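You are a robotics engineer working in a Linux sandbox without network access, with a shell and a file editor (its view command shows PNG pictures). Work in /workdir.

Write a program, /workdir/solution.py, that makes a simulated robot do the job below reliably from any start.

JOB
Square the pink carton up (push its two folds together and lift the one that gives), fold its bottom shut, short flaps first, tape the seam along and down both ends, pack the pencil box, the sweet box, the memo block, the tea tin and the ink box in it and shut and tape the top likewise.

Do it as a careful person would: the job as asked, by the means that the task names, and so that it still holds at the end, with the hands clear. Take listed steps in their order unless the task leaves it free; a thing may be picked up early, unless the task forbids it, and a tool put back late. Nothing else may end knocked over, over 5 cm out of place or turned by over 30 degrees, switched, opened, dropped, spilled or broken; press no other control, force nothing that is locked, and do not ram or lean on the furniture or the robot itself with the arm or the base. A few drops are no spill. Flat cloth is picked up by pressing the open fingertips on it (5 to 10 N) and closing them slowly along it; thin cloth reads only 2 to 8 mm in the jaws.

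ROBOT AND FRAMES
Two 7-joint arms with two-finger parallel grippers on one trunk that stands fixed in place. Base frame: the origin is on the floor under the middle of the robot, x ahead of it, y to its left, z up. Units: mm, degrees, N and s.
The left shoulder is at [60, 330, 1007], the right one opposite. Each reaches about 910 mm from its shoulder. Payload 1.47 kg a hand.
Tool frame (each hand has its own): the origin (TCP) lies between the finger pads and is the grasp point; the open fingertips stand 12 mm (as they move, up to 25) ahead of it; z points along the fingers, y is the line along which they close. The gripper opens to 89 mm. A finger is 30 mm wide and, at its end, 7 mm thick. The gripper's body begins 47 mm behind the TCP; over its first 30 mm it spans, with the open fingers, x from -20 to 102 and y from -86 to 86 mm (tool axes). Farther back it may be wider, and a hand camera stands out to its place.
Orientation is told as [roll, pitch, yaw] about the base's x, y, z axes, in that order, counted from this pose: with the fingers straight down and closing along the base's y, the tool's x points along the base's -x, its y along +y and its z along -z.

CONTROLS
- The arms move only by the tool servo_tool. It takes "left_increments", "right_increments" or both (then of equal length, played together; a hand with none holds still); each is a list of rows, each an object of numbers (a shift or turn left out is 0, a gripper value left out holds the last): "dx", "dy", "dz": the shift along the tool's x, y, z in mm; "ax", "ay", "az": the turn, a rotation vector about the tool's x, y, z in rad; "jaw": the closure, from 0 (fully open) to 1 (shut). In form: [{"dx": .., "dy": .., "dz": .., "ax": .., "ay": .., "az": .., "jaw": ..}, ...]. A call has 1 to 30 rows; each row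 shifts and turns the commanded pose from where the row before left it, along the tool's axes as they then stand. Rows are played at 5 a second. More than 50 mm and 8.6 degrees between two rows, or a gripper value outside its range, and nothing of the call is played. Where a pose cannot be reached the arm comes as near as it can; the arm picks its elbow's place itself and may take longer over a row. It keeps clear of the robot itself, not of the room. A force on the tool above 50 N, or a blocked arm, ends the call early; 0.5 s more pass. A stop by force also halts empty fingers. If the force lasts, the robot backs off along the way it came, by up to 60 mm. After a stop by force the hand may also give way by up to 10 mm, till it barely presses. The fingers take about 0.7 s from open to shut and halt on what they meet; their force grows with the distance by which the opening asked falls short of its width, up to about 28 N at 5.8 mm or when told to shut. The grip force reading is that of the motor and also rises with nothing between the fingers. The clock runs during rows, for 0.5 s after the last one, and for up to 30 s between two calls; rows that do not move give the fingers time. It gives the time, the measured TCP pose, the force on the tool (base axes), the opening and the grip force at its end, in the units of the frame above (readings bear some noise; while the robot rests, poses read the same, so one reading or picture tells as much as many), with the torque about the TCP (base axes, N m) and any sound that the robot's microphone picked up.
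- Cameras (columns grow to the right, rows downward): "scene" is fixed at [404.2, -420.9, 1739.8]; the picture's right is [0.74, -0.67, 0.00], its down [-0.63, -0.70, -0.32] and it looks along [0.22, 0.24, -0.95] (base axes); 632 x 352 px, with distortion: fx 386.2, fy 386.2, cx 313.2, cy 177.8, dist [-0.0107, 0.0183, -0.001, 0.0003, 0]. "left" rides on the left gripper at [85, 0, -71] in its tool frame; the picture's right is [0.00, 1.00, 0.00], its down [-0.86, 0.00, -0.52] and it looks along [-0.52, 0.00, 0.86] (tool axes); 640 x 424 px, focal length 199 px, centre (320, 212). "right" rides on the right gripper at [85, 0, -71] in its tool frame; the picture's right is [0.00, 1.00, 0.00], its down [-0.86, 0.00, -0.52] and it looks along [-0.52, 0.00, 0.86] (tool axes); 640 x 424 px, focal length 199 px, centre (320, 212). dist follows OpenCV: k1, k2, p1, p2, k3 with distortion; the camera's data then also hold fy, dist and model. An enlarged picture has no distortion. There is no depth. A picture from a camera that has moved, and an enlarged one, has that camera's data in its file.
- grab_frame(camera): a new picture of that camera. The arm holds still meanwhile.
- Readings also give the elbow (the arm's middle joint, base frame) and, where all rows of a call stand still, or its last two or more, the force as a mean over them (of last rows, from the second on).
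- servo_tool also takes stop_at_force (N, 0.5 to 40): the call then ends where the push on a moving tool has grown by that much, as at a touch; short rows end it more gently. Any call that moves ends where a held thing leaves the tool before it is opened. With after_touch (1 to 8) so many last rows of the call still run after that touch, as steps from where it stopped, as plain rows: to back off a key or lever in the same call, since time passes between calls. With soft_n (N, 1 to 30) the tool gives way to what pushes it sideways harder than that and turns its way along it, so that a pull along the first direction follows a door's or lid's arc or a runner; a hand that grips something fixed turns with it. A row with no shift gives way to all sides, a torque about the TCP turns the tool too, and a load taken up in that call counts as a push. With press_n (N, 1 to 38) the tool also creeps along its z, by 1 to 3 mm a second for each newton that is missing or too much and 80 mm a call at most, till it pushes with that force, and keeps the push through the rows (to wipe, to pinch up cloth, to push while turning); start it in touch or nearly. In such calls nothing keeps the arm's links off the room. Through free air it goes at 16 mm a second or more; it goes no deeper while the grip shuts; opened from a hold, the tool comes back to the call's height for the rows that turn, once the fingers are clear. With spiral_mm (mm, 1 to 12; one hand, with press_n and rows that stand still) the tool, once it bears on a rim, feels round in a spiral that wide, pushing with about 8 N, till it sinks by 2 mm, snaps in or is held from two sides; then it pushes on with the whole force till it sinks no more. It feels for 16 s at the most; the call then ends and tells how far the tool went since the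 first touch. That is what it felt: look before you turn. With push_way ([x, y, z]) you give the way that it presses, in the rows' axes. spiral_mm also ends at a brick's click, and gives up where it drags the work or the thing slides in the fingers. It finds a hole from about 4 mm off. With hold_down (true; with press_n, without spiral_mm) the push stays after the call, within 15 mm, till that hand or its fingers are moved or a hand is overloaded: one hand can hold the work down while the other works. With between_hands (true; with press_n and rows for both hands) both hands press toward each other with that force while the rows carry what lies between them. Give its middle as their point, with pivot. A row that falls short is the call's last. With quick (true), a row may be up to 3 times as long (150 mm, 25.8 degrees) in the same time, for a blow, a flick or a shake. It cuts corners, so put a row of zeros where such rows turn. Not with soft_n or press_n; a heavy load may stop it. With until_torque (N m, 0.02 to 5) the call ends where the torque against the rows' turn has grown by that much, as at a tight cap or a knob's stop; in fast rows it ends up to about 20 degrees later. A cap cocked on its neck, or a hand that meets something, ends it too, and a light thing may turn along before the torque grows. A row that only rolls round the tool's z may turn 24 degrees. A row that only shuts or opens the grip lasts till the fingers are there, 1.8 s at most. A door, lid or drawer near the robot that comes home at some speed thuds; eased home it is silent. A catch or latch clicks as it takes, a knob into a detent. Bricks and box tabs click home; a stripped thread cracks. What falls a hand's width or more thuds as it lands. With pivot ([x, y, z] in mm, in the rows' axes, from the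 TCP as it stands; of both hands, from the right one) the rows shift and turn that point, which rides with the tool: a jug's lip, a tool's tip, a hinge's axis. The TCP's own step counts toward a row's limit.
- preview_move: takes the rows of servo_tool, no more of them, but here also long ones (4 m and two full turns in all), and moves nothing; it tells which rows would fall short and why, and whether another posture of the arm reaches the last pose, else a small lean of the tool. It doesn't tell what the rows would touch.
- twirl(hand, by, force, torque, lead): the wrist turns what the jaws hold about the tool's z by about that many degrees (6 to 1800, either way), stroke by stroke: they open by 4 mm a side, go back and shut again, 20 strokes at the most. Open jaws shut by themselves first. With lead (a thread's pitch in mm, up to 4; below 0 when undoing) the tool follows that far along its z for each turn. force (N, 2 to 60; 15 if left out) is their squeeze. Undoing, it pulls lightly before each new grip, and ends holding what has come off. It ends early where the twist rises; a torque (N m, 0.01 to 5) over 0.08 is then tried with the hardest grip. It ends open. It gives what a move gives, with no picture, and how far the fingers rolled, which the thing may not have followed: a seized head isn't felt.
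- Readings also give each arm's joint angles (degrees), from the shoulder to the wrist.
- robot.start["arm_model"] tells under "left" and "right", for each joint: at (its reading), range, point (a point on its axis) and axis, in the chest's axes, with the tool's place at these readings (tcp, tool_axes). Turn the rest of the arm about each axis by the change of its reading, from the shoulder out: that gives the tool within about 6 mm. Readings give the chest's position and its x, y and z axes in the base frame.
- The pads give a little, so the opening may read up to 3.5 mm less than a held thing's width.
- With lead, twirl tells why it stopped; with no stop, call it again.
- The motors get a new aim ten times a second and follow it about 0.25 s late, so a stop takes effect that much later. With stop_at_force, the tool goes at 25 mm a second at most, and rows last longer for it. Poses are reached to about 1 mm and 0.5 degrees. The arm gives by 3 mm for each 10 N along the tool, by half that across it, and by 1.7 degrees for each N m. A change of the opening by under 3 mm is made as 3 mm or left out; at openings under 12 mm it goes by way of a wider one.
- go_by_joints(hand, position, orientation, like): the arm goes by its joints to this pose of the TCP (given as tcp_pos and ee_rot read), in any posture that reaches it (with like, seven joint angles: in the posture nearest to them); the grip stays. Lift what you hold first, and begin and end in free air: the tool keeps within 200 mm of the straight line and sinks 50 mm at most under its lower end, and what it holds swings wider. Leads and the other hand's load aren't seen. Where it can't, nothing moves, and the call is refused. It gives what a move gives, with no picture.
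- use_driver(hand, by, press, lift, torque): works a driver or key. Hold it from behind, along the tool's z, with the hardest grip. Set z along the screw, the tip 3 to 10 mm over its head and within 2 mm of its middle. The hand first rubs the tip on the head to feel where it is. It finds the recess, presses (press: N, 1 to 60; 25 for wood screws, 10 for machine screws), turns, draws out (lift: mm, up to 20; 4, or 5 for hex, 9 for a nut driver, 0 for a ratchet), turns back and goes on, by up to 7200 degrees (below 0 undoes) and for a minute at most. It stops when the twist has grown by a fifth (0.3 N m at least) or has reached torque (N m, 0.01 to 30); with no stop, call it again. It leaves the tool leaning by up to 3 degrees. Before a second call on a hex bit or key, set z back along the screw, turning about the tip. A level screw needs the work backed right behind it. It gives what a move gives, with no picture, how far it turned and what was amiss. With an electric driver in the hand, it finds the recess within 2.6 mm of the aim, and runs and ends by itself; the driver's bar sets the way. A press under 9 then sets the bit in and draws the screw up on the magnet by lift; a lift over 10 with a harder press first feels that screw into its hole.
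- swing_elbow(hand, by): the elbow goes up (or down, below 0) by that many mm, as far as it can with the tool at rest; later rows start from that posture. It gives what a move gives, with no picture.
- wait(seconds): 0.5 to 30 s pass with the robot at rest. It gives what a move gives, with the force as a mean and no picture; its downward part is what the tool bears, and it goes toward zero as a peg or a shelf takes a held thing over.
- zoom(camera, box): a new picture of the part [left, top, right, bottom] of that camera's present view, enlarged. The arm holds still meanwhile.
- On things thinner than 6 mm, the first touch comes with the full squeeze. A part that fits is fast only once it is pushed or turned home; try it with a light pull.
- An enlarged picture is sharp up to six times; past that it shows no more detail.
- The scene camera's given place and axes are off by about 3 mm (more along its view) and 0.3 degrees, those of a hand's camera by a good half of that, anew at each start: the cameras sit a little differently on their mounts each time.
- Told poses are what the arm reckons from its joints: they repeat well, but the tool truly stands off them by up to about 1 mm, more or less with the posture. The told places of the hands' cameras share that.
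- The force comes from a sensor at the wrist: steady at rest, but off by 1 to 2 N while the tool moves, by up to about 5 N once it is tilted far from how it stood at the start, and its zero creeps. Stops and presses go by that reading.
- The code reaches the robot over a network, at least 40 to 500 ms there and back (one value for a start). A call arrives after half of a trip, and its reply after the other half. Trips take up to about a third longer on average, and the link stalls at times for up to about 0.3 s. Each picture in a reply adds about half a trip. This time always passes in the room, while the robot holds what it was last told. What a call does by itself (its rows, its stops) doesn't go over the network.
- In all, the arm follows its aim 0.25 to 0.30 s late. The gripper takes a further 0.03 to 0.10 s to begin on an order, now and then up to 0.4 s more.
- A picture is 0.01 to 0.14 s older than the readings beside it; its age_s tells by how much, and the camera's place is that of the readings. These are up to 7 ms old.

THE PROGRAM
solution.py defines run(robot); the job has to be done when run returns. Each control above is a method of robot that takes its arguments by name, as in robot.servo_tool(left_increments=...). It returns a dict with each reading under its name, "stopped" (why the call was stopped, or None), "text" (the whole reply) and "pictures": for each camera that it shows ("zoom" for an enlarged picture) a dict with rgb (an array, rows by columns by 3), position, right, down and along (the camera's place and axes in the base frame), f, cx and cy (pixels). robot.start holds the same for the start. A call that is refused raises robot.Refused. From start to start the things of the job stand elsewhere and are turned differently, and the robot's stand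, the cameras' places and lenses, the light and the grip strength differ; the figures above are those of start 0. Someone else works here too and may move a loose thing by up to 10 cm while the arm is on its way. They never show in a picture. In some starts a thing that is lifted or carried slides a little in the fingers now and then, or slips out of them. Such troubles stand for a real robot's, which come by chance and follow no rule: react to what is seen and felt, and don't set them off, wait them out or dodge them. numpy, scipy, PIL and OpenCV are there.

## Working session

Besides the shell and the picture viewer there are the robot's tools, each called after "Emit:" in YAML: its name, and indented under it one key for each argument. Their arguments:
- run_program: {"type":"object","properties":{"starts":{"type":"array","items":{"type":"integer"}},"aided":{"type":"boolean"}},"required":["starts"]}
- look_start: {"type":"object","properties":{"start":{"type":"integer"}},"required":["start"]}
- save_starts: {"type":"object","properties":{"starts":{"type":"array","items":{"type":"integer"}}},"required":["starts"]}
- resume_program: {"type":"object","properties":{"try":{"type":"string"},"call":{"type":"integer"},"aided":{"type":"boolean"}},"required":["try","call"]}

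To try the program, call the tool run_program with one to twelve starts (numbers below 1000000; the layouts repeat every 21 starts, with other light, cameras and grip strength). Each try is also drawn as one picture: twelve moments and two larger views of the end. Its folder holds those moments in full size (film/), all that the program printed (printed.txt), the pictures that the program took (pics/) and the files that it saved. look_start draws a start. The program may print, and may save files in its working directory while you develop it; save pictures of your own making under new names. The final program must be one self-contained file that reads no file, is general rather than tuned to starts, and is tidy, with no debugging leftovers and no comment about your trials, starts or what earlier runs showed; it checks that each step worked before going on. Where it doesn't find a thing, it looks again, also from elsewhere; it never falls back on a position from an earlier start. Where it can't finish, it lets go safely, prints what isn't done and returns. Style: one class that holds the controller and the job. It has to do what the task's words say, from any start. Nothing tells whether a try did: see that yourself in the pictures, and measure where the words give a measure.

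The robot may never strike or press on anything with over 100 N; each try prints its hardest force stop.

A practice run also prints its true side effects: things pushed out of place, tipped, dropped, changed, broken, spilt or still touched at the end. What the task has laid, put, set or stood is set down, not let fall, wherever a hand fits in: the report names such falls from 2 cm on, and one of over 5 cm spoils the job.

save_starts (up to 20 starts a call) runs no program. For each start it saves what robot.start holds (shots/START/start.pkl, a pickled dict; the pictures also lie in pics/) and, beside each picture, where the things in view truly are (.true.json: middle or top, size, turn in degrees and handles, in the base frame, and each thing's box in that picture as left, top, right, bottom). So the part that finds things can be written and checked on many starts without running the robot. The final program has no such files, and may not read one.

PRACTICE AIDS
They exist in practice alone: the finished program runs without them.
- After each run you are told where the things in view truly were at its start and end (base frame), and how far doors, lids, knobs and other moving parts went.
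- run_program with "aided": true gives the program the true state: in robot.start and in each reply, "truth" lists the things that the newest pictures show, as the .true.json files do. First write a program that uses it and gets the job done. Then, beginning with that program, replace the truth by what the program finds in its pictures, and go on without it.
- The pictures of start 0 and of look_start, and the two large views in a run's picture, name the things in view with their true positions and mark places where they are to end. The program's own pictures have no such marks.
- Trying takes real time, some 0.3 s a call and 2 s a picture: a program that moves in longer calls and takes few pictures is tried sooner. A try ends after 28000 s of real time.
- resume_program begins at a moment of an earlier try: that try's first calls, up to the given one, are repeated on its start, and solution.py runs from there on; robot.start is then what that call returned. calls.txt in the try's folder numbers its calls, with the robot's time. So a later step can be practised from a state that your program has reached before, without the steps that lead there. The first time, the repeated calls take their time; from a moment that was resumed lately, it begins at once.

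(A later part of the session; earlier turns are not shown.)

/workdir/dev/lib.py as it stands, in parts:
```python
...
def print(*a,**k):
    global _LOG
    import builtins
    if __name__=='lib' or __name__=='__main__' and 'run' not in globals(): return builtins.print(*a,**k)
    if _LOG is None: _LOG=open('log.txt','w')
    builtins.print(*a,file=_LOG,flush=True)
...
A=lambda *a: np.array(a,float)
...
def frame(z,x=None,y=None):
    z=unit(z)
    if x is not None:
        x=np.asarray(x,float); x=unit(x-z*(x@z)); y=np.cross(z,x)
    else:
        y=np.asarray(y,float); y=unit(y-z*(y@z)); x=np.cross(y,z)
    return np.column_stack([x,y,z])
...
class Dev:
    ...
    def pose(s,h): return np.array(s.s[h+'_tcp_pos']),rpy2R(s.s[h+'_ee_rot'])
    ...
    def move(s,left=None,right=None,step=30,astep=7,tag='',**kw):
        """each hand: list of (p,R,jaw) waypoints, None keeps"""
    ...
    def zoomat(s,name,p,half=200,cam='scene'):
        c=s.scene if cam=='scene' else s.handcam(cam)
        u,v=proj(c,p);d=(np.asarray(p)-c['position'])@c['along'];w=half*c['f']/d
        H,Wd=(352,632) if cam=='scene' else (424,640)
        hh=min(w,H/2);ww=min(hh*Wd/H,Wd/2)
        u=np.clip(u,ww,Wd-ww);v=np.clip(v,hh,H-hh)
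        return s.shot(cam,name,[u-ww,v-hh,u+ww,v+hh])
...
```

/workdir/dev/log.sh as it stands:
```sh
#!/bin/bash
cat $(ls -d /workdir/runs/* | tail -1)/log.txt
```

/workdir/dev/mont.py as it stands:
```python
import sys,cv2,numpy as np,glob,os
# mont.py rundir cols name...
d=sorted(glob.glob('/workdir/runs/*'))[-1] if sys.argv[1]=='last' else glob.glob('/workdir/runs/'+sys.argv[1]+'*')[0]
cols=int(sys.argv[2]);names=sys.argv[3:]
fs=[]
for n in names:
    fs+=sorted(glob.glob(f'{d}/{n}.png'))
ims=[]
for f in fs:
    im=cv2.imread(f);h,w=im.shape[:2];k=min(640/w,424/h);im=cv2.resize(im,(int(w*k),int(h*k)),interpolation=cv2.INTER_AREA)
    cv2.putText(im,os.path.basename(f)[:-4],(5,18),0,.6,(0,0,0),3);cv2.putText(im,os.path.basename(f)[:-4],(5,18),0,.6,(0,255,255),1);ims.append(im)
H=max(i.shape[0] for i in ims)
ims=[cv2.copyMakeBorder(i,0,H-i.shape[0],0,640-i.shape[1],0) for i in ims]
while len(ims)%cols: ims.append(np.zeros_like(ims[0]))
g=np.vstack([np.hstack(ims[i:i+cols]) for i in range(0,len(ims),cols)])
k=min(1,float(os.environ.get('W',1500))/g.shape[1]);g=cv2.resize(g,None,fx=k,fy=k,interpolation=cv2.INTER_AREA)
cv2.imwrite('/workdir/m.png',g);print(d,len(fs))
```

Emit:
run_program:
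  starts: [7]
  aided: true

```text
start 7: the program ran to its end; ended at 30 s after 19 calls; force stops 0; side effects: parcel gun is still touched; picture: runs/016_start7/film.png
truly, at the start (base frame, mm): pink carton middle [667.0, -148.0, 742.0], turned -88.0 degrees; pencil box middle [769.0, 140.0, 751.0], turned -76.0 degrees; pink carton inside top [622.0, -149.0, 818.0], turned -88.0 degrees; sweet box middle [584.0, 42.0, 753.0], turned 152.0 degrees; memo block middle [712.0, 270.0, 755.0], turned -30.0 degrees; tea tin middle [596.0, 161.0, 759.0], turned -148.0 degrees; ink box middle [684.0, 148.0, 760.0], turned -116.0 degrees; pink carton back bottom flap middle [582.0, -301.0, 751.0], turned to 0.0 degrees (shut 90.0, open 0.0); pink carton back wall middle [671.0, -298.0, 751.0], turned to 178.0 degrees (shut 90.0, open 0.0); pink carton front bottom flap middle [578.0, -151.0, 742.0], turned to 0.0 degrees (shut 90.0, open 0.0); pink carton left bottom flap middle [581.0, -120.0, 748.0], turned to 0.0 degrees (shut 90.0, open 0.0); pink carton back top flap middle [760.0, -295.0, 751.0], turned to 0.0 degrees (shut 90.0, open 0.0); pink carton left wall middle [666.0, -118.0, 748.0], turned to 2.0 degrees (shut 90.0, open 0.0); blue tape gun middle [668.0, -523.0, 769.0], turned 2.0 degrees; pink carton front top flap middle [755.0, -145.0, 742.0], turned to 0.0 degrees (shut 90.0, open 0.0); pink carton left top flap middle [751.0, -115.0, 748.0], turned to 0.0 degrees (shut 90.0, open 0.0)
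truly, at the end (base frame, mm): pencil box middle [769.0, 140.0, 751.0], turned -76.0 degrees; sweet box middle [584.0, 42.0, 753.0], turned 152.0 degrees; memo block middle [712.0, 270.0, 755.0], turned -30.0 degrees; tea tin middle [596.0, 161.0, 759.0], turned -148.0 degrees; ink box middle [684.0, 148.0, 760.0], turned -116.0 degrees; pink carton back bottom flap middle [582.0, -301.0, 751.0], turned to 0.0 degrees (shut 90.0, open 0.0); blue tape gun middle [655.0, -471.0, 900.0], turned 0.0 degrees; pink carton back wall middle [671.0, -298.0, 751.0], turned to 178.0 degrees (shut 90.0, open 0.0); pink carton right bottom flap middle [587.0, -331.0, 744.0], turned to -0.0 degrees (shut 90.0, open 0.0); pink carton right wall middle [672.0, -328.0, 744.0], turned to 2.0 degrees (shut 90.0, open 0.0); pink carton back top flap middle [760.0, -295.0, 751.0], turned to 0.0 degrees (shut 90.0, open 0.0); pink carton front bottom flap middle [578.0, -151.0, 742.0], turned to 0.0 degrees (shut 90.0, open 0.0); pink carton left bottom flap middle [581.0, -120.0, 748.0], turned to 0.0 degrees (shut 90.0, open 0.0); pink carton left wall middle [666.0, -118.0, 748.0], turned to 2.0 degrees (shut 90.0, open 0.0); pink carton front top flap middle [755.0, -145.0, 742.0], turned to 0.0 degrees (shut 90.0, open 0.0); pink carton left top flap middle [751.0, -115.0, 748.0], turned to 0.0 degrees (shut 90.0, open 0.0)
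truly, parts that move: pink carton back bottom flap turns from 90 (shut) to 0 (open) degrees: 0 at the start, 0 to 0 on the way, 0 at the end; pink carton back wall turns from 90 (shut) to 0 (open) degrees: 178 at the start, 178 to 178 on the way, 178 at the end; pink carton front bottom flap turns from 90 (shut) to 0 (open) degrees: 0 at the start, 0 to 0 on the way, 0 at the end; pink carton left bottom flap turns from 90 (shut) to 0 (open) degrees: 0 at the start, 0 to 0 on the way, 0 at the end; pink carton back top flap turns from 90 (shut) to 0 (open) degrees: 0 at the start, 0 to 0 on the way, 0 at the end; pink carton left wall turns from 90 (shut) to 0 (open) degrees: 2 at the start, 2 to 2 on the way, 2 at the end; pink carton front top flap turns from 90 (shut) to 0 (open) degrees: 0 at the start, 0 to 0 on the way, 0 at the end; pink carton left top flap turns from 90 (shut) to 0 (open) degrees: 0 at the start, 0 to 0 on the way, 0 at the end
```

```bash
cd /workdir/dev; ./log.sh | cut -c1-260 | sed "s/'name': 'blue tape gun', //;s/'size.*58.0\], //"; python3 mont.py last 3 a1 a3 a4 l0 l1 s
```

```text
{'centre': [668.0, -523.0, 769.0], 'yaw': 2.0, 'tilt': 0, 'foot_top_z': [740.0, 798.0], 'handles': [[575.0, -544.0, 769.0]]}
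#1 joints t=4.4 r p=[615.4 -542.8 913.5] rpy=[-0.2 42.0 -178.1] F=[0.2 1.4 0.4] T=[-0.16 0.08 -0.13] w=88.8 q=-71,18,53,127,40,4,-66 
#2  t=6.0 r p=[614.6 -543.2 773.0] rpy=[-0.1 42.0 -178.0] F=[-0.3 1.4 0.3] T=[-0.17 0.02 -0.13] w=48.8 q=-69,47,52,126,32,-18,-75 
#4 grip t=7.4 r p=[614.2 -543.0 772.7] rpy=[-0.1 42.0 -178.0] F=[-0.2 1.5 0.4] T=[-0.15 -0.17 -0.03] w=22.0 q=-69,47,52,126,32,-18,-75 
{'centre': [668.0, -523.0, 769.0], 'yaw': 2.0, 'tilt': 0, 'foot_top_z': [740.0, 798.0], 'handles': [[575.0, -544.0, 769.0]]}
#6  t=9.5 r p=[614.5 -543.8 792.9] rpy=[0.3 41.9 -177.7] F=[-0.1 1.6 -3.5] T=[-0.29 0.4 -0.16] w=22.0 q=-69,43,53,126,33,-15,-74 
{'centre': [668.0, -524.0, 789.0], 'yaw': 2.0, 'tilt': 0, 'foot_top_z': [760.0, 818.0], 'handles': [[575.0, -545.0, 789.0]]}
#8  t=12.3 r p=[615.1 -542.4 971.8] rpy=[0.2 42.0 -177.9] F=[-0.1 1.9 -4.1] T=[-0.31 0.36 -0.18] w=22.0 q=-72,8,52,124,41,14,-62 
#9  t=13.9 r p=[614.8 -542.3 972.2] rpy=[0.2 42.0 -177.8] F=[-0.1 1.4 -3.7] T=[-0.26 0.38 -0.14] w=22.0 q=-72,8,52,124,41,14,-62 
{'centre': [668.0, -523.0, 968.0], 'yaw': 2.0, 'tilt': 0, 'foot_top_z': [939.0, 998.0], 'handles': [[575.0, -544.0, 968.0]]}
#11  t=18.7 r p=[612.8 -473.2 1016.4] rpy=[-40.9 -39.9 119.1] F=[0.2 -0.2 -3.8] T=[-0.05 0.31 0.06] w=22.0 q=-63,25,37,94,41,74,32 
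{'centre': [655.0, -470.0, 977.0], 'yaw': 0.0, 'tilt': 90, 'foot_top_z': [813.0, 1141.0], 'handles': [[593.0, -470.0, 1050.0]]}
#13 joints t=24.1 l p=[600.5 -200.0 880.1] rpy=[0.4 84.2 90.2] F=[-0.1 0.8 0.4] T=[0.05 -0.02 0.05] w=88.8 q=-13,100,85,85,-11,17,-90 
#14  t=25.7 l p=[619.8 -290.8 819.3] rpy=[0.3 84.3 90.4] F=[-0.1 0.8 0.3] T=[0.03 -0.01 0.03] w=88.8 q=12,106,92,49,-9,27,-98 
#16  t=27.1 r p=[613.5 -472.9 951.6] rpy=[-41.0 -39.9 119.2] F=[0.1 0.3 -3.6] T=[-0.11 0.31 0.01] w=22.0 q=-63,30,37,98,39,67,27 
#17  t=29.6 r p=[612.5 -473.7 938.3] rpy=[-41.2 -39.7 119.3] F=[0.5 -0.1 -1.7] T=[-0.05 0.16 0.07] w=22.0 q=-63,31,37,99,40,66,26 stopped in row 10 (right hand): the force on 
/workdir/runs/016_start7 6
```

View /workdir/m.png

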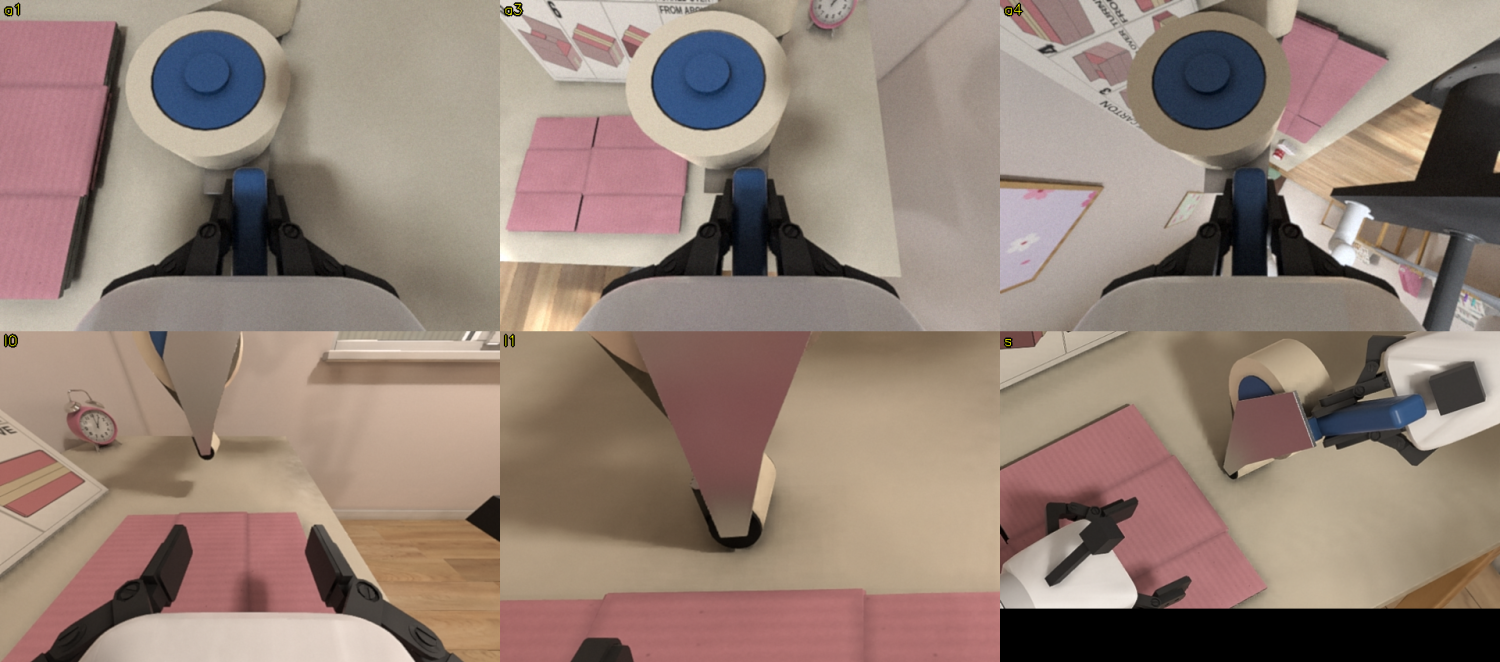

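```bash
cd /workdir && ls dev runs && cat dev/lib.py
```

```text
dev:
e1.py
e2.py
e3.py
e4.py
e5.py
e6.py
e7.py
e8.py
e9.py
lib.py
log.sh
mk.sh
mont.py
rect.py
tail.py

runs:
002_start0
003_start0
004_start0
005_start12
006_start13
007_start7
008_start7
009_start7
010_start7
011_start7
012_start7
013_start7
014_start7
015_start7
016_start7
import numpy as np, cv2, pickle, json
from scipy.spatial.transform import Rotation as Rot
np.set_printoptions(precision=1,suppress=True,linewidth=160)
_LOG=None
def print(*a,**k):
    global _LOG
    import builtins
    if __name__=='lib' or __name__=='__main__' and 'run' not in globals(): return builtins.print(*a,**k)
    if _LOG is None: _LOG=open('log.txt','w')
    builtins.print(*a,file=_LOG,flush=True)
R0=np.diag([-1.,1,-1])
A=lambda *a: np.array(a,float)
def unit(v): v=np.asarray(v,float); return v/np.linalg.norm(v)
def rpy2R(r): return Rot.from_euler('xyz',r,degrees=True).as_matrix()@R0
def R2rpy(R): return Rot.from_matrix(R@R0).as_euler('xyz',degrees=True)
def rot(axis,deg): return Rot.from_rotvec(unit(axis)*np.radians(deg)).as_matrix()
def frame(z,x=None,y=None):
    z=unit(z)
    if x is not None:
        x=np.asarray(x,float); x=unit(x-z*(x@z)); y=np.cross(z,x)
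    else:
        y=np.asarray(y,float); y=unit(y-z*(y@z)); x=np.cross(y,z)
    return np.column_stack([x,y,z])
X,Y,Z=np.eye(3)
class Stop(Exception): pass
class Arm:
    def __init__(s,m,chest=(0,0,1007)):
        s.at=np.array(m['at']);s.rng=np.array(m['range']);s.pt=np.array(m['point'])+chest
        s.ax=np.array([unit(a) for a in m['axis']]);s.tcp=np.array(m['tcp'])+chest;s.R=np.array(m['tool_axes']).T
        s.K=[np.array([[0,-a[2],a[1]],[a[2],0,-a[0]],[-a[1],a[0],0]]) for a in s.ax]
        s.K2=[k@k for k in s.K]
    def fk(s,q,full=False):
        R=np.eye(3);t=np.zeros(3);P=[];W=[]
        d=np.radians(np.asarray(q)-s.at)
        for i in range(7):
            P.append(R@s.pt[i]+t);W.append(R@s.ax[i])
            Ri=np.eye(3)+np.sin(d[i])*s.K[i]+(1-np.cos(d[i]))*s.K2[i]
            t=t+R@(s.pt[i]-Ri@s.pt[i]);R=R@Ri
        p=R@s.tcp+t
        if full: return p,R@s.R,np.array(P),np.array(W)
        return p,R@s.R
    def ik(s,p,R,q0,it=60,margin=2):
        q=np.array(q0,float)
        for k in range(it):
            pc,Rc,P,W=s.fk(q,True)
            e=np.r_[p-pc,200*Rot.from_matrix(R@Rc.T).as_rotvec()]
            if np.linalg.norm(e)<0.5: break
            J=np.vstack([np.cross(W,pc-P).T,200*W.T])
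            n=np.linalg.norm(e); e=e*min(1,100/n)
            for _ in range(2):
                dq=np.degrees(J.T@np.linalg.solve(J@J.T+100*np.eye(6),e))
                bad=((q+dq<s.rng[:,0]+margin)&(dq<0))|((q+dq>s.rng[:,1]-margin)&(dq>0))
                if not bad.any(): break
                J[:,bad]=0
            q=np.clip(q+dq,s.rng[:,0]+margin,s.rng[:,1]-margin)
        pc,Rc=s.fk(q)
        return q,np.linalg.norm(np.r_[p-pc,200*Rot.from_matrix(R@Rc.T).as_rotvec()])
class Dev:
    def __init__(s,robot):
        s.r=robot;s.s=robot.start;s.P={};s.truth={};s.n=0;s.verbose=True;s.strict=True
        s.jaw={h:None for h in('left','right')}
        s.upd(robot.start)
        s.cmd={h:s.pose(h) for h in('left','right')}
    def upd(s,r):
        if 'left_tcp_pos' in r: s.s=r
        t=r.get('truth')
        if t:
            for x in (t['things'] if isinstance(t,dict) else t): s.truth[x['name']]=x
        return r
    def pose(s,h): return np.array(s.s[h+'_tcp_pos']),rpy2R(s.s[h+'_ee_rot'])
    def say(s,hs,tag=''):
        r=s.s
        for h in hs:
            print(f"#{s.n} {tag} t={r['t']} {h[0]} p={r[h+'_tcp_pos']} rpy={r[h+'_ee_rot']} F={r[h+'_wrist_force']} T={r[h+'_torque']} w={r[h+'_grip_width']} q={','.join(str(int(x)) for x in r[h+'_joint angles'])}".replace(', ',' '), (r['stopped'] or '')[:45])
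        extra=[l for l in r['text'].split('\n') if not l.startswith(('t:','left_','right_','chest','right joints','left joints','stopped in'))]
        if extra: print('   >>',' | '.join(extra)[:400])
    def move(s,left=None,right=None,step=30,astep=7,tag='',**kw):
        """each hand: list of (p,R,jaw) waypoints, None keeps"""
        W={h:w for h,w in(('left',left),('right',right)) if w is not None}
        for h in W:
            if isinstance(W[h],tuple): W[h]=[W[h]]
        N=max(len(w) for w in W.values())
        cur={h:s.cmd[h] for h in W}; traj={h:[] for h in W}
        for i in range(N):
            seg={};n=1
            for h,w in W.items():
                wp=w[i] if i<len(w) else (None,)
                wp=tuple(wp)+(None,)*(3-len(wp))
                p=cur[h][0] if wp[0] is None else np.asarray(wp[0],float)
                R=cur[h][1] if wp[1] is None else wp[1]
                rv=Rot.from_matrix(cur[h][1].T@R).as_rotvec()
                n=max(n,int(np.ceil(max(np.linalg.norm(p-cur[h][0])/step,np.degrees(np.linalg.norm(rv))/astep))))
                seg[h]=(p,R,rv,wp[2])
            for h,(p,R,rv,j) in seg.items():
                for k in range(1,n+1):
                    traj[h].append((cur[h][0]+(p-cur[h][0])*k/n,cur[h][1]@Rot.from_rotvec(rv*k/n).as_matrix(),j))
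                cur[h]=(p,R)
        n=len(next(iter(traj.values())))
        for a in range(0,n,30):
            args={}
            for h in W:
                p,R=s.cmd[h];rows=[]
                for (pn,Rn,j) in traj[h][a:a+30]:
                    d=R.T@(pn-p);rv=Rot.from_matrix(R.T@Rn).as_rotvec()
                    if np.linalg.norm(d)>49: d*=49/np.linalg.norm(d)
                    if np.linalg.norm(rv)>.148: rv*=.148/np.linalg.norm(rv)
                    row=dict(dx=d[0],dy=d[1],dz=d[2],ax=rv[0],ay=rv[1],az=rv[2])
                    if j is not None: row['jaw']=j
                    rows.append({k:float(v) for k,v in row.items()});p=p+R@d;R=R@Rot.from_rotvec(rv).as_matrix()
                args[h+'_increments']=rows;s.cmd[h]=(p,R)
            s.upd(s.r.servo_tool(**args,**kw));s.n+=1
            for h in W:
                if s.s['stopped'] or 'out of reach' in s.s['text'] or 'press_n' in kw or 'soft_n' in kw: s.cmd[h]=s.pose(h)
            if s.s['stopped']: break
        if s.verbose: s.say(W,tag)
        for h in W:
            e=np.linalg.norm(s.pose(h)[0]-cur[h][0]);ea=np.degrees(np.linalg.norm(Rot.from_matrix(s.pose(h)[1].T@cur[h][1]).as_rotvec()))
            if (e>4 or ea>2.5) and not s.s['stopped'] and np.linalg.norm(s.s[h+'_wrist_force'])<3:
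                print(f'   !! {h} off by {e:.1f} mm {ea:.1f} deg')
                if not s.verbose: s.say([h])
                if s.strict and e>10: raise Stop()
        return s.s
    def grip(s,h,j):
        s.upd(s.r.servo_tool(**{h+'_increments':[{'jaw':j}]}));s.n+=1;s.say([h],'grip')
    def joints(s,h,p,R,like=None):
        kw={} if like is None else dict(like=[float(x) for x in like])
        s.upd(s.r.go_by_joints(hand=h,position=[float(x) for x in p],orientation=[float(x) for x in R2rpy(R)],**kw));s.n+=1;s.say([h],'joints');s.cmd[h]=s.pose(h)
    def wait(s,t): s.upd(s.r.wait(seconds=t));s.n+=1
    def shot(s,cam,name,box=None):
        r=s.upd(s.r.grab_frame(camera=cam) if box is None else s.r.zoom(camera=cam,box=[int(b) for b in box]));s.n+=1
        pic=r['pictures'][cam if box is None else 'zoom']
        cv2.imwrite(name+'.png',pic['rgb'][...,::-1]);s.P[name]=pic;pickle.dump(pic,open(name+'.pkl','wb'))
        return pic
    def zoomat(s,name,p,half=200,cam='scene'):
        c=s.scene if cam=='scene' else s.handcam(cam)
        u,v=proj(c,p);d=(np.asarray(p)-c['position'])@c['along'];w=half*c['f']/d
        H,Wd=(352,632) if cam=='scene' else (424,640)
        hh=min(w,H/2);ww=min(hh*Wd/H,Wd/2)
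        u=np.clip(u,ww,Wd-ww);v=np.clip(v,hh,H-hh)
        return s.shot(cam,name,[u-ww,v-hh,u+ww,v+hh])
    def handcam(s,h):
        p,R=s.pose(h)
        return dict(position=p+R@A(85,0,-71),right=R@Y,down=R@unit([-.857,0,-.516]),along=R@unit([-.516,0,.857]),f=199.3,cx=320,cy=212)
    @property
    def scene(s):
        if not hasattr(s,'_sc'):
            s._sc=s.r.start.get('pictures',{}).get('scene') or s.shot('scene','_sc')
        return s._sc
    def flaps(s,tag=''):
        print(tag,' '.join(k.replace('pink carton ','').replace(' flap','').replace('bottom','B').replace('top','T').replace(' ','')+'='+str(round(v['now'])) for k,v in sorted(s.truth.items()) if 'now' in v),{k:v for k,v in s.truth.get('pink carton',{}).items() if k in('centre','yaw','tilt')})
def proj(c,p):
    d=np.asarray(p,float)-c['position'];z=d@c['along']
    return np.stack([c['cx']+c['f']*(d@c['right'])/z,c['cy']+c['f']*(d@c['down'])/z],-1)
def back(c,uv,z):
    d=c['along']+(uv[0]-c['cx'])/c['f']*c['right']+(uv[1]-c['cy'])/c['f']*c['down']
    return c['position']+d*(z-c['position'][2])/d[2]
```

```bash
cd /workdir && cat dev/e9.py && cat dev/mk.sh dev/tail.py dev/log.sh dev/mont.py && cat runs/016_start7/calls.txt
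```

```text
def gunR(s,lam):
    t=np.radians(lam);u=-np.cos(t)*Z-np.sin(t)*s;w=np.cross(Z,s);return np.column_stack([u,np.cross(w,u),w])
def run(robot):
    d=Dev(robot)
    g=d.truth['blue tape gun'];print(g)
    hp=A(*g['handles'][0]);G=rot(Z,g['yaw'])
    gam=np.radians(42)
    Rg=frame(A(np.sin(gam),0,-np.cos(gam)),x=X);pg=A(40,0,4)
    R=G@Rg;p=hp+G@pg
    d.joints('right',p+140*Z,R,like=[-15,10,0,130,0,60,0])
    d.move(right=[(p+60*Z,R,.45),(p,R)]);d.shot('right','a0')
    d.grip('right',1);d.shot('right','a1');print(d.truth['blue tape gun'])
    d.move(right=(p+20*Z,R),step=10);d.shot('right','a2');print(d.truth['blue tape gun'])
    d.move(right=(p+200*Z,R));d.wait(1);d.say(['right']);d.shot('right','a3');print(d.truth['blue tape gun'])
    s=-X
    def T(c,lam):
        Gw=gunR(s,lam);return (c+Gw@(pg-A(234,-35,0)),Gw@Rg)
    c0=A(680,-470,752)
    d.move(right=T(c0+80*Z,30));d.shot('right','a4');print(d.truth['blue tape gun'])
    Rl=frame(-Y-.35*Z,x=Z)@rot(Y,20)
    Rl=frame(-Y-.1*Z,x=Z)
    d.joints('left',A(600,-200,880),Rl,like=[60,40,0,60,0,30,0])
    d.move(left=(A(620,-290,820),Rl))
    d.shot('left','l0')
    d.move(right=T(c0+15*Z,30))
    d.move(right=T(c0-10*Z,30),step=2,stop_at_force=3)
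    d.zoomat('l1',c0,80,'left')
    d.zoomat('s',c0,150)
#!/bin/bash
cd /workdir/dev; cat lib.py "$@" tail.py > ../solution.py; python3 -m py_compile ../solution.py
_run=run
def run(robot):
    import traceback
    try: _run(robot)
    except Exception as e: print('EXC',''.join(traceback.format_exc().splitlines(True)[-7:]))
#!/bin/bash
cat $(ls -d /workdir/runs/* | tail -1)/log.txt
import sys,cv2,numpy as np,glob,os
# mont.py rundir cols name...
d=sorted(glob.glob('/workdir/runs/*'))[-1] if sys.argv[1]=='last' else glob.glob('/workdir/runs/'+sys.argv[1]+'*')[0]
cols=int(sys.argv[2]);names=sys.argv[3:]
fs=[]
for n in names:
    fs+=sorted(glob.glob(f'{d}/{n}.png'))
ims=[]
for f in fs:
    im=cv2.imread(f);h,w=im.shape[:2];k=min(640/w,424/h);im=cv2.resize(im,(int(w*k),int(h*k)),interpolation=cv2.INTER_AREA)
    cv2.putText(im,os.path.basename(f)[:-4],(5,18),0,.6,(0,0,0),3);cv2.putText(im,os.path.basename(f)[:-4],(5,18),0,.6,(0,255,255),1);ims.append(im)
H=max(i.shape[0] for i in ims)
ims=[cv2.copyMakeBorder(i,0,H-i.shape[0],0,640-i.shape[1],0) for i in ims]
while len(ims)%cols: ims.append(np.zeros_like(ims[0]))
g=np.vstack([np.hstack(ims[i:i+cols]) for i in range(0,len(ims),cols)])
k=min(1,float(os.environ.get('W',1500))/g.shape[1]);g=cv2.resize(g,None,fx=k,fy=k,interpolation=cv2.INTER_AREA)
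cv2.imwrite('/workdir/m.png',g);print(d,len(fs))
1 4.4 s go_by_joints
2 6.0 s servo_tool
3 6.1 s grab_frame
4 7.4 s servo_tool
5 7.5 s grab_frame
6 9.5 s servo_tool
7 9.6 s grab_frame
8 12.3 s servo_tool
9 13.9 s wait
10 14.0 s grab_frame
11 18.7 s servo_tool
12 18.8 s grab_frame
13 24.1 s go_by_joints
14 25.7 s servo_tool
15 25.8 s grab_frame
16 27.1 s servo_tool
17 29.6 s servo_tool
18 29.7 s zoom
19 29.9 s zoom
```

```bash
cd /workdir && cat runs/016_start7/log.txt | cut -c1-400; python3 dev/mont.py 016 2 a4 l0 l1 s
```

```text
{'name': 'blue tape gun', 'centre': [668.0, -523.0, 769.0], 'size': [307.0, 125.0, 58.0], 'yaw': 2.0, 'tilt': 0, 'foot_top_z': [740.0, 798.0], 'handles': [[575.0, -544.0, 769.0]]}
#1 joints t=4.4 r p=[615.4 -542.8 913.5] rpy=[-0.2 42.0 -178.1] F=[0.2 1.4 0.4] T=[-0.16 0.08 -0.13] w=88.8 q=-71,18,53,127,40,4,-66 
#2  t=6.0 r p=[614.6 -543.2 773.0] rpy=[-0.1 42.0 -178.0] F=[-0.3 1.4 0.3] T=[-0.17 0.02 -0.13] w=48.8 q=-69,47,52,126,32,-18,-75 
#4 grip t=7.4 r p=[614.2 -543.0 772.7] rpy=[-0.1 42.0 -178.0] F=[-0.2 1.5 0.4] T=[-0.15 -0.17 -0.03] w=22.0 q=-69,47,52,126,32,-18,-75 
{'name': 'blue tape gun', 'centre': [668.0, -523.0, 769.0], 'size': [307.0, 125.0, 58.0], 'yaw': 2.0, 'tilt': 0, 'foot_top_z': [740.0, 798.0], 'handles': [[575.0, -544.0, 769.0]]}
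#6  t=9.5 r p=[614.5 -543.8 792.9] rpy=[0.3 41.9 -177.7] F=[-0.1 1.6 -3.5] T=[-0.29 0.4 -0.16] w=22.0 q=-69,43,53,126,33,-15,-74 
{'name': 'blue tape gun', 'centre': [668.0, -524.0, 789.0], 'size': [307.0, 125.0, 58.0], 'yaw': 2.0, 'tilt': 0, 'foot_top_z': [760.0, 818.0], 'handles': [[575.0, -545.0, 789.0]]}
#8  t=12.3 r p=[615.1 -542.4 971.8] rpy=[0.2 42.0 -177.9] F=[-0.1 1.9 -4.1] T=[-0.31 0.36 -0.18] w=22.0 q=-72,8,52,124,41,14,-62 
#9  t=13.9 r p=[614.8 -542.3 972.2] rpy=[0.2 42.0 -177.8] F=[-0.1 1.4 -3.7] T=[-0.26 0.38 -0.14] w=22.0 q=-72,8,52,124,41,14,-62 
{'name': 'blue tape gun', 'centre': [668.0, -523.0, 968.0], 'size': [307.0, 125.0, 58.0], 'yaw': 2.0, 'tilt': 0, 'foot_top_z': [939.0, 998.0], 'handles': [[575.0, -544.0, 968.0]]}
#11  t=18.7 r p=[612.8 -473.2 1016.4] rpy=[-40.9 -39.9 119.1] F=[0.2 -0.2 -3.8] T=[-0.05 0.31 0.06] w=22.0 q=-63,25,37,94,41,74,32 
{'name': 'blue tape gun', 'centre': [655.0, -470.0, 977.0], 'size': [307.0, 125.0, 58.0], 'yaw': 0.0, 'tilt': 90, 'foot_top_z': [813.0, 1141.0], 'handles': [[593.0, -470.0, 1050.0]]}
#13 joints t=24.1 l p=[600.5 -200.0 880.1] rpy=[0.4 84.2 90.2] F=[-0.1 0.8 0.4] T=[0.05 -0.02 0.05] w=88.8 q=-13,100,85,85,-11,17,-90 
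#14  t=25.7 l p=[619.8 -290.8 819.3] rpy=[0.3 84.3 90.4] F=[-0.1 0.8 0.3] T=[0.03 -0.01 0.03] w=88.8 q=12,106,92,49,-9,27,-98 
#16  t=27.1 r p=[613.5 -472.9 951.6] rpy=[-41.0 -39.9 119.2] F=[0.1 0.3 -3.6] T=[-0.11 0.31 0.01] w=22.0 q=-63,30,37,98,39,67,27 
#17  t=29.6 r p=[612.5 -473.7 938.3] rpy=[-41.2 -39.7 119.3] F=[0.5 -0.1 -1.7] T=[-0.05 0.16 0.07] w=22.0 q=-63,31,37,99,40,66,26 stopped in row 10 (right hand): the force on 
/workdir/runs/016_start7 4
```

View /workdir/m.png

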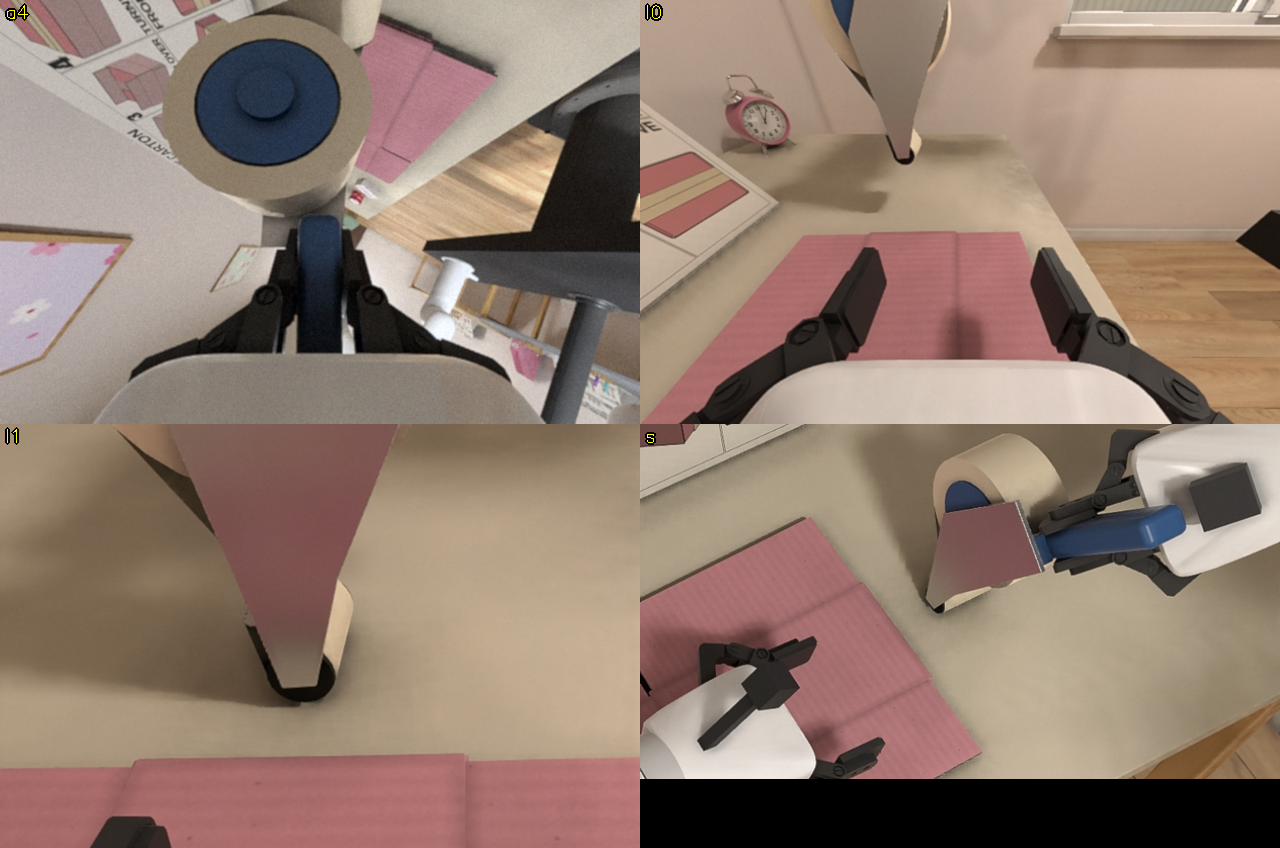

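```bash
cd /workdir && cat > dev/e10.py <<'EOF'
def gunR(s,lam):
    t=np.radians(lam);u=-np.cos(t)*Z-np.sin(t)*s;w=np.cross(Z,s);return np.column_stack([u,np.cross(w,u),w])
def run(robot):
    d=Dev(robot)
    gam=np.radians(42)
    Rg=frame(A(np.sin(gam),0,-np.cos(gam)),x=X);pg=A(40,0,4)
    s=-X
    def T(c,lam):
        Gw=gunR(s,lam);return (c+Gw@(pg-A(234,-35,0)),Gw@Rg)
    c0=A(680,-470,752)
    print(T(c0,30)[0],d.pose('right')[0])
    def pic(n,c):
        d.zoomat(n,c,70,'left')
        print({k:v for k,v in d.truth.items() if 'tape' in k})
    d.move(right=T(c0-3*Z,30),step=1,tag='press3')
    d.move(right=T(c0-6*Z,30),step=1,tag='press6');pic('p0',c0)
    for k in (10,20,40,70):
        d.move(right=T(c0-6*Z+s*k,30),step=5,tag=f'pull{k}')
    pic('p1',c0+s*40)
    d.move(right=T(c0-6*Z+s*100,30),step=5,tag='pull100');pic('p2',c0+s*60)
    d.zoomat('s0',c0+s*50,150)
    d.move(right=T(c0+6*Z+s*105,30),step=3,tag='lift');pic('p3',c0+s*90)
    d.move(right=T(c0+6*Z+s*105,0),step=10,astep=3,tag='rot0');pic('p4',c0+s*90)
    d.move(right=T(c0+6*Z+s*105,-20),step=10,astep=3,tag='rot-20');pic('p5',c0+s*90)
EOF
dev/mk.sh e10.py
```

```text
(no output)
```

Emit:
resume_program:
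  try: "016_start7"
  call: 19
  aided: true

```text
start 7: the program ran to its end; ended at 48 s after 18 calls; force stops 0; side effects: parcel gun is still touched; picture: runs/017_start7/film.png
truly, at the start (base frame, mm): pink carton middle [667.0, -148.0, 742.0], turned -88.0 degrees; pencil box middle [769.0, 140.0, 751.0], turned -76.0 degrees; pink carton inside top [622.0, -149.0, 818.0], turned -88.0 degrees; sweet box middle [584.0, 42.0, 753.0], turned 152.0 degrees; memo block middle [712.0, 270.0, 755.0], turned -30.0 degrees; tea tin middle [596.0, 161.0, 759.0], turned -148.0 degrees; ink box middle [684.0, 148.0, 760.0], turned -116.0 degrees; pink carton back bottom flap middle [582.0, -301.0, 751.0], turned to 0.0 degrees (shut 90.0, open 0.0); pink carton back wall middle [671.0, -298.0, 751.0], turned to 178.0 degrees (shut 90.0, open 0.0); pink carton front bottom flap middle [578.0, -151.0, 742.0], turned to 0.0 degrees (shut 90.0, open 0.0); pink carton left bottom flap middle [581.0, -120.0, 748.0], turned to 0.0 degrees (shut 90.0, open 0.0); pink carton back top flap middle [760.0, -295.0, 751.0], turned to 0.0 degrees (shut 90.0, open 0.0); pink carton left wall middle [666.0, -118.0, 748.0], turned to 2.0 degrees (shut 90.0, open 0.0); blue tape gun middle [668.0, -523.0, 769.0], turned 2.0 degrees; pink carton front top flap middle [755.0, -145.0, 742.0], turned to 0.0 degrees (shut 90.0, open 0.0); pink carton left top flap middle [751.0, -115.0, 748.0], turned to 0.0 degrees (shut 90.0, open 0.0)
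truly, at the end (base frame, mm): pink carton middle [667.0, -148.0, 742.0], turned -88.0 degrees; pencil box middle [769.0, 140.0, 751.0], turned -76.0 degrees; sweet box middle [584.0, 42.0, 753.0], turned 152.0 degrees; memo block middle [712.0, 270.0, 755.0], turned -30.0 degrees; tea tin middle [596.0, 161.0, 759.0], turned -148.0 degrees; ink box middle [684.0, 148.0, 760.0], turned -116.0 degrees; pink carton back bottom flap middle [582.0, -301.0, 751.0], turned to 0.0 degrees (shut 90.0, open 0.0); blue tape gun middle [654.0, -470.0, 882.0], turned 178.0 degrees; pink carton back wall middle [671.0, -298.0, 751.0], turned to 178.0 degrees (shut 90.0, open 0.0); pink carton back top flap middle [760.0, -295.0, 751.0], turned to 0.0 degrees (shut 90.0, open 0.0); pink carton right top flap middle [757.0, -326.0, 744.0], turned to -0.0 degrees (shut 90.0, open 0.0); pink carton front bottom flap middle [578.0, -151.0, 742.0], turned to 0.0 degrees (shut 90.0, open 0.0); pink carton left bottom flap middle [581.0, -120.0, 748.0], turned to 0.0 degrees (shut 90.0, open 0.0); pink carton left wall middle [666.0, -118.0, 748.0], turned to 2.0 degrees (shut 90.0, open 0.0); pink carton front top flap middle [755.0, -145.0, 742.0], turned to 0.0 degrees (shut 90.0, open 0.0); pink carton left top flap middle [751.0, -115.0, 748.0], turned to 0.0 degrees (shut 90.0, open 0.0)
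truly, parts that move: pink carton back bottom flap turns from 90 (shut) to 0 (open) degrees: 0 at the start, 0 to 0 on the way, 0 at the end; pink carton back wall turns from 90 (shut) to 0 (open) degrees: 178 at the start, 178 to 178 on the way, 178 at the end; pink carton front bottom flap turns from 90 (shut) to 0 (open) degrees: 0 at the start, 0 to 0 on the way, 0 at the end; pink carton left bottom flap turns from 90 (shut) to 0 (open) degrees: 0 at the start, 0 to 0 on the way, 0 at the end; pink carton back top flap turns from 90 (shut) to 0 (open) degrees: 0 at the start, 0 to 0 on the way, 0 at the end; pink carton left wall turns from 90 (shut) to 0 (open) degrees: 2 at the start, 2 to 2 on the way, 2 at the end; pink carton front top flap turns from 90 (shut) to 0 (open) degrees: 0 at the start, 0 to 0 on the way, 0 at the end; pink carton left top flap turns from 90 (shut) to 0 (open) degrees: 0 at the start, 0 to 0 on the way, 0 at the end
```

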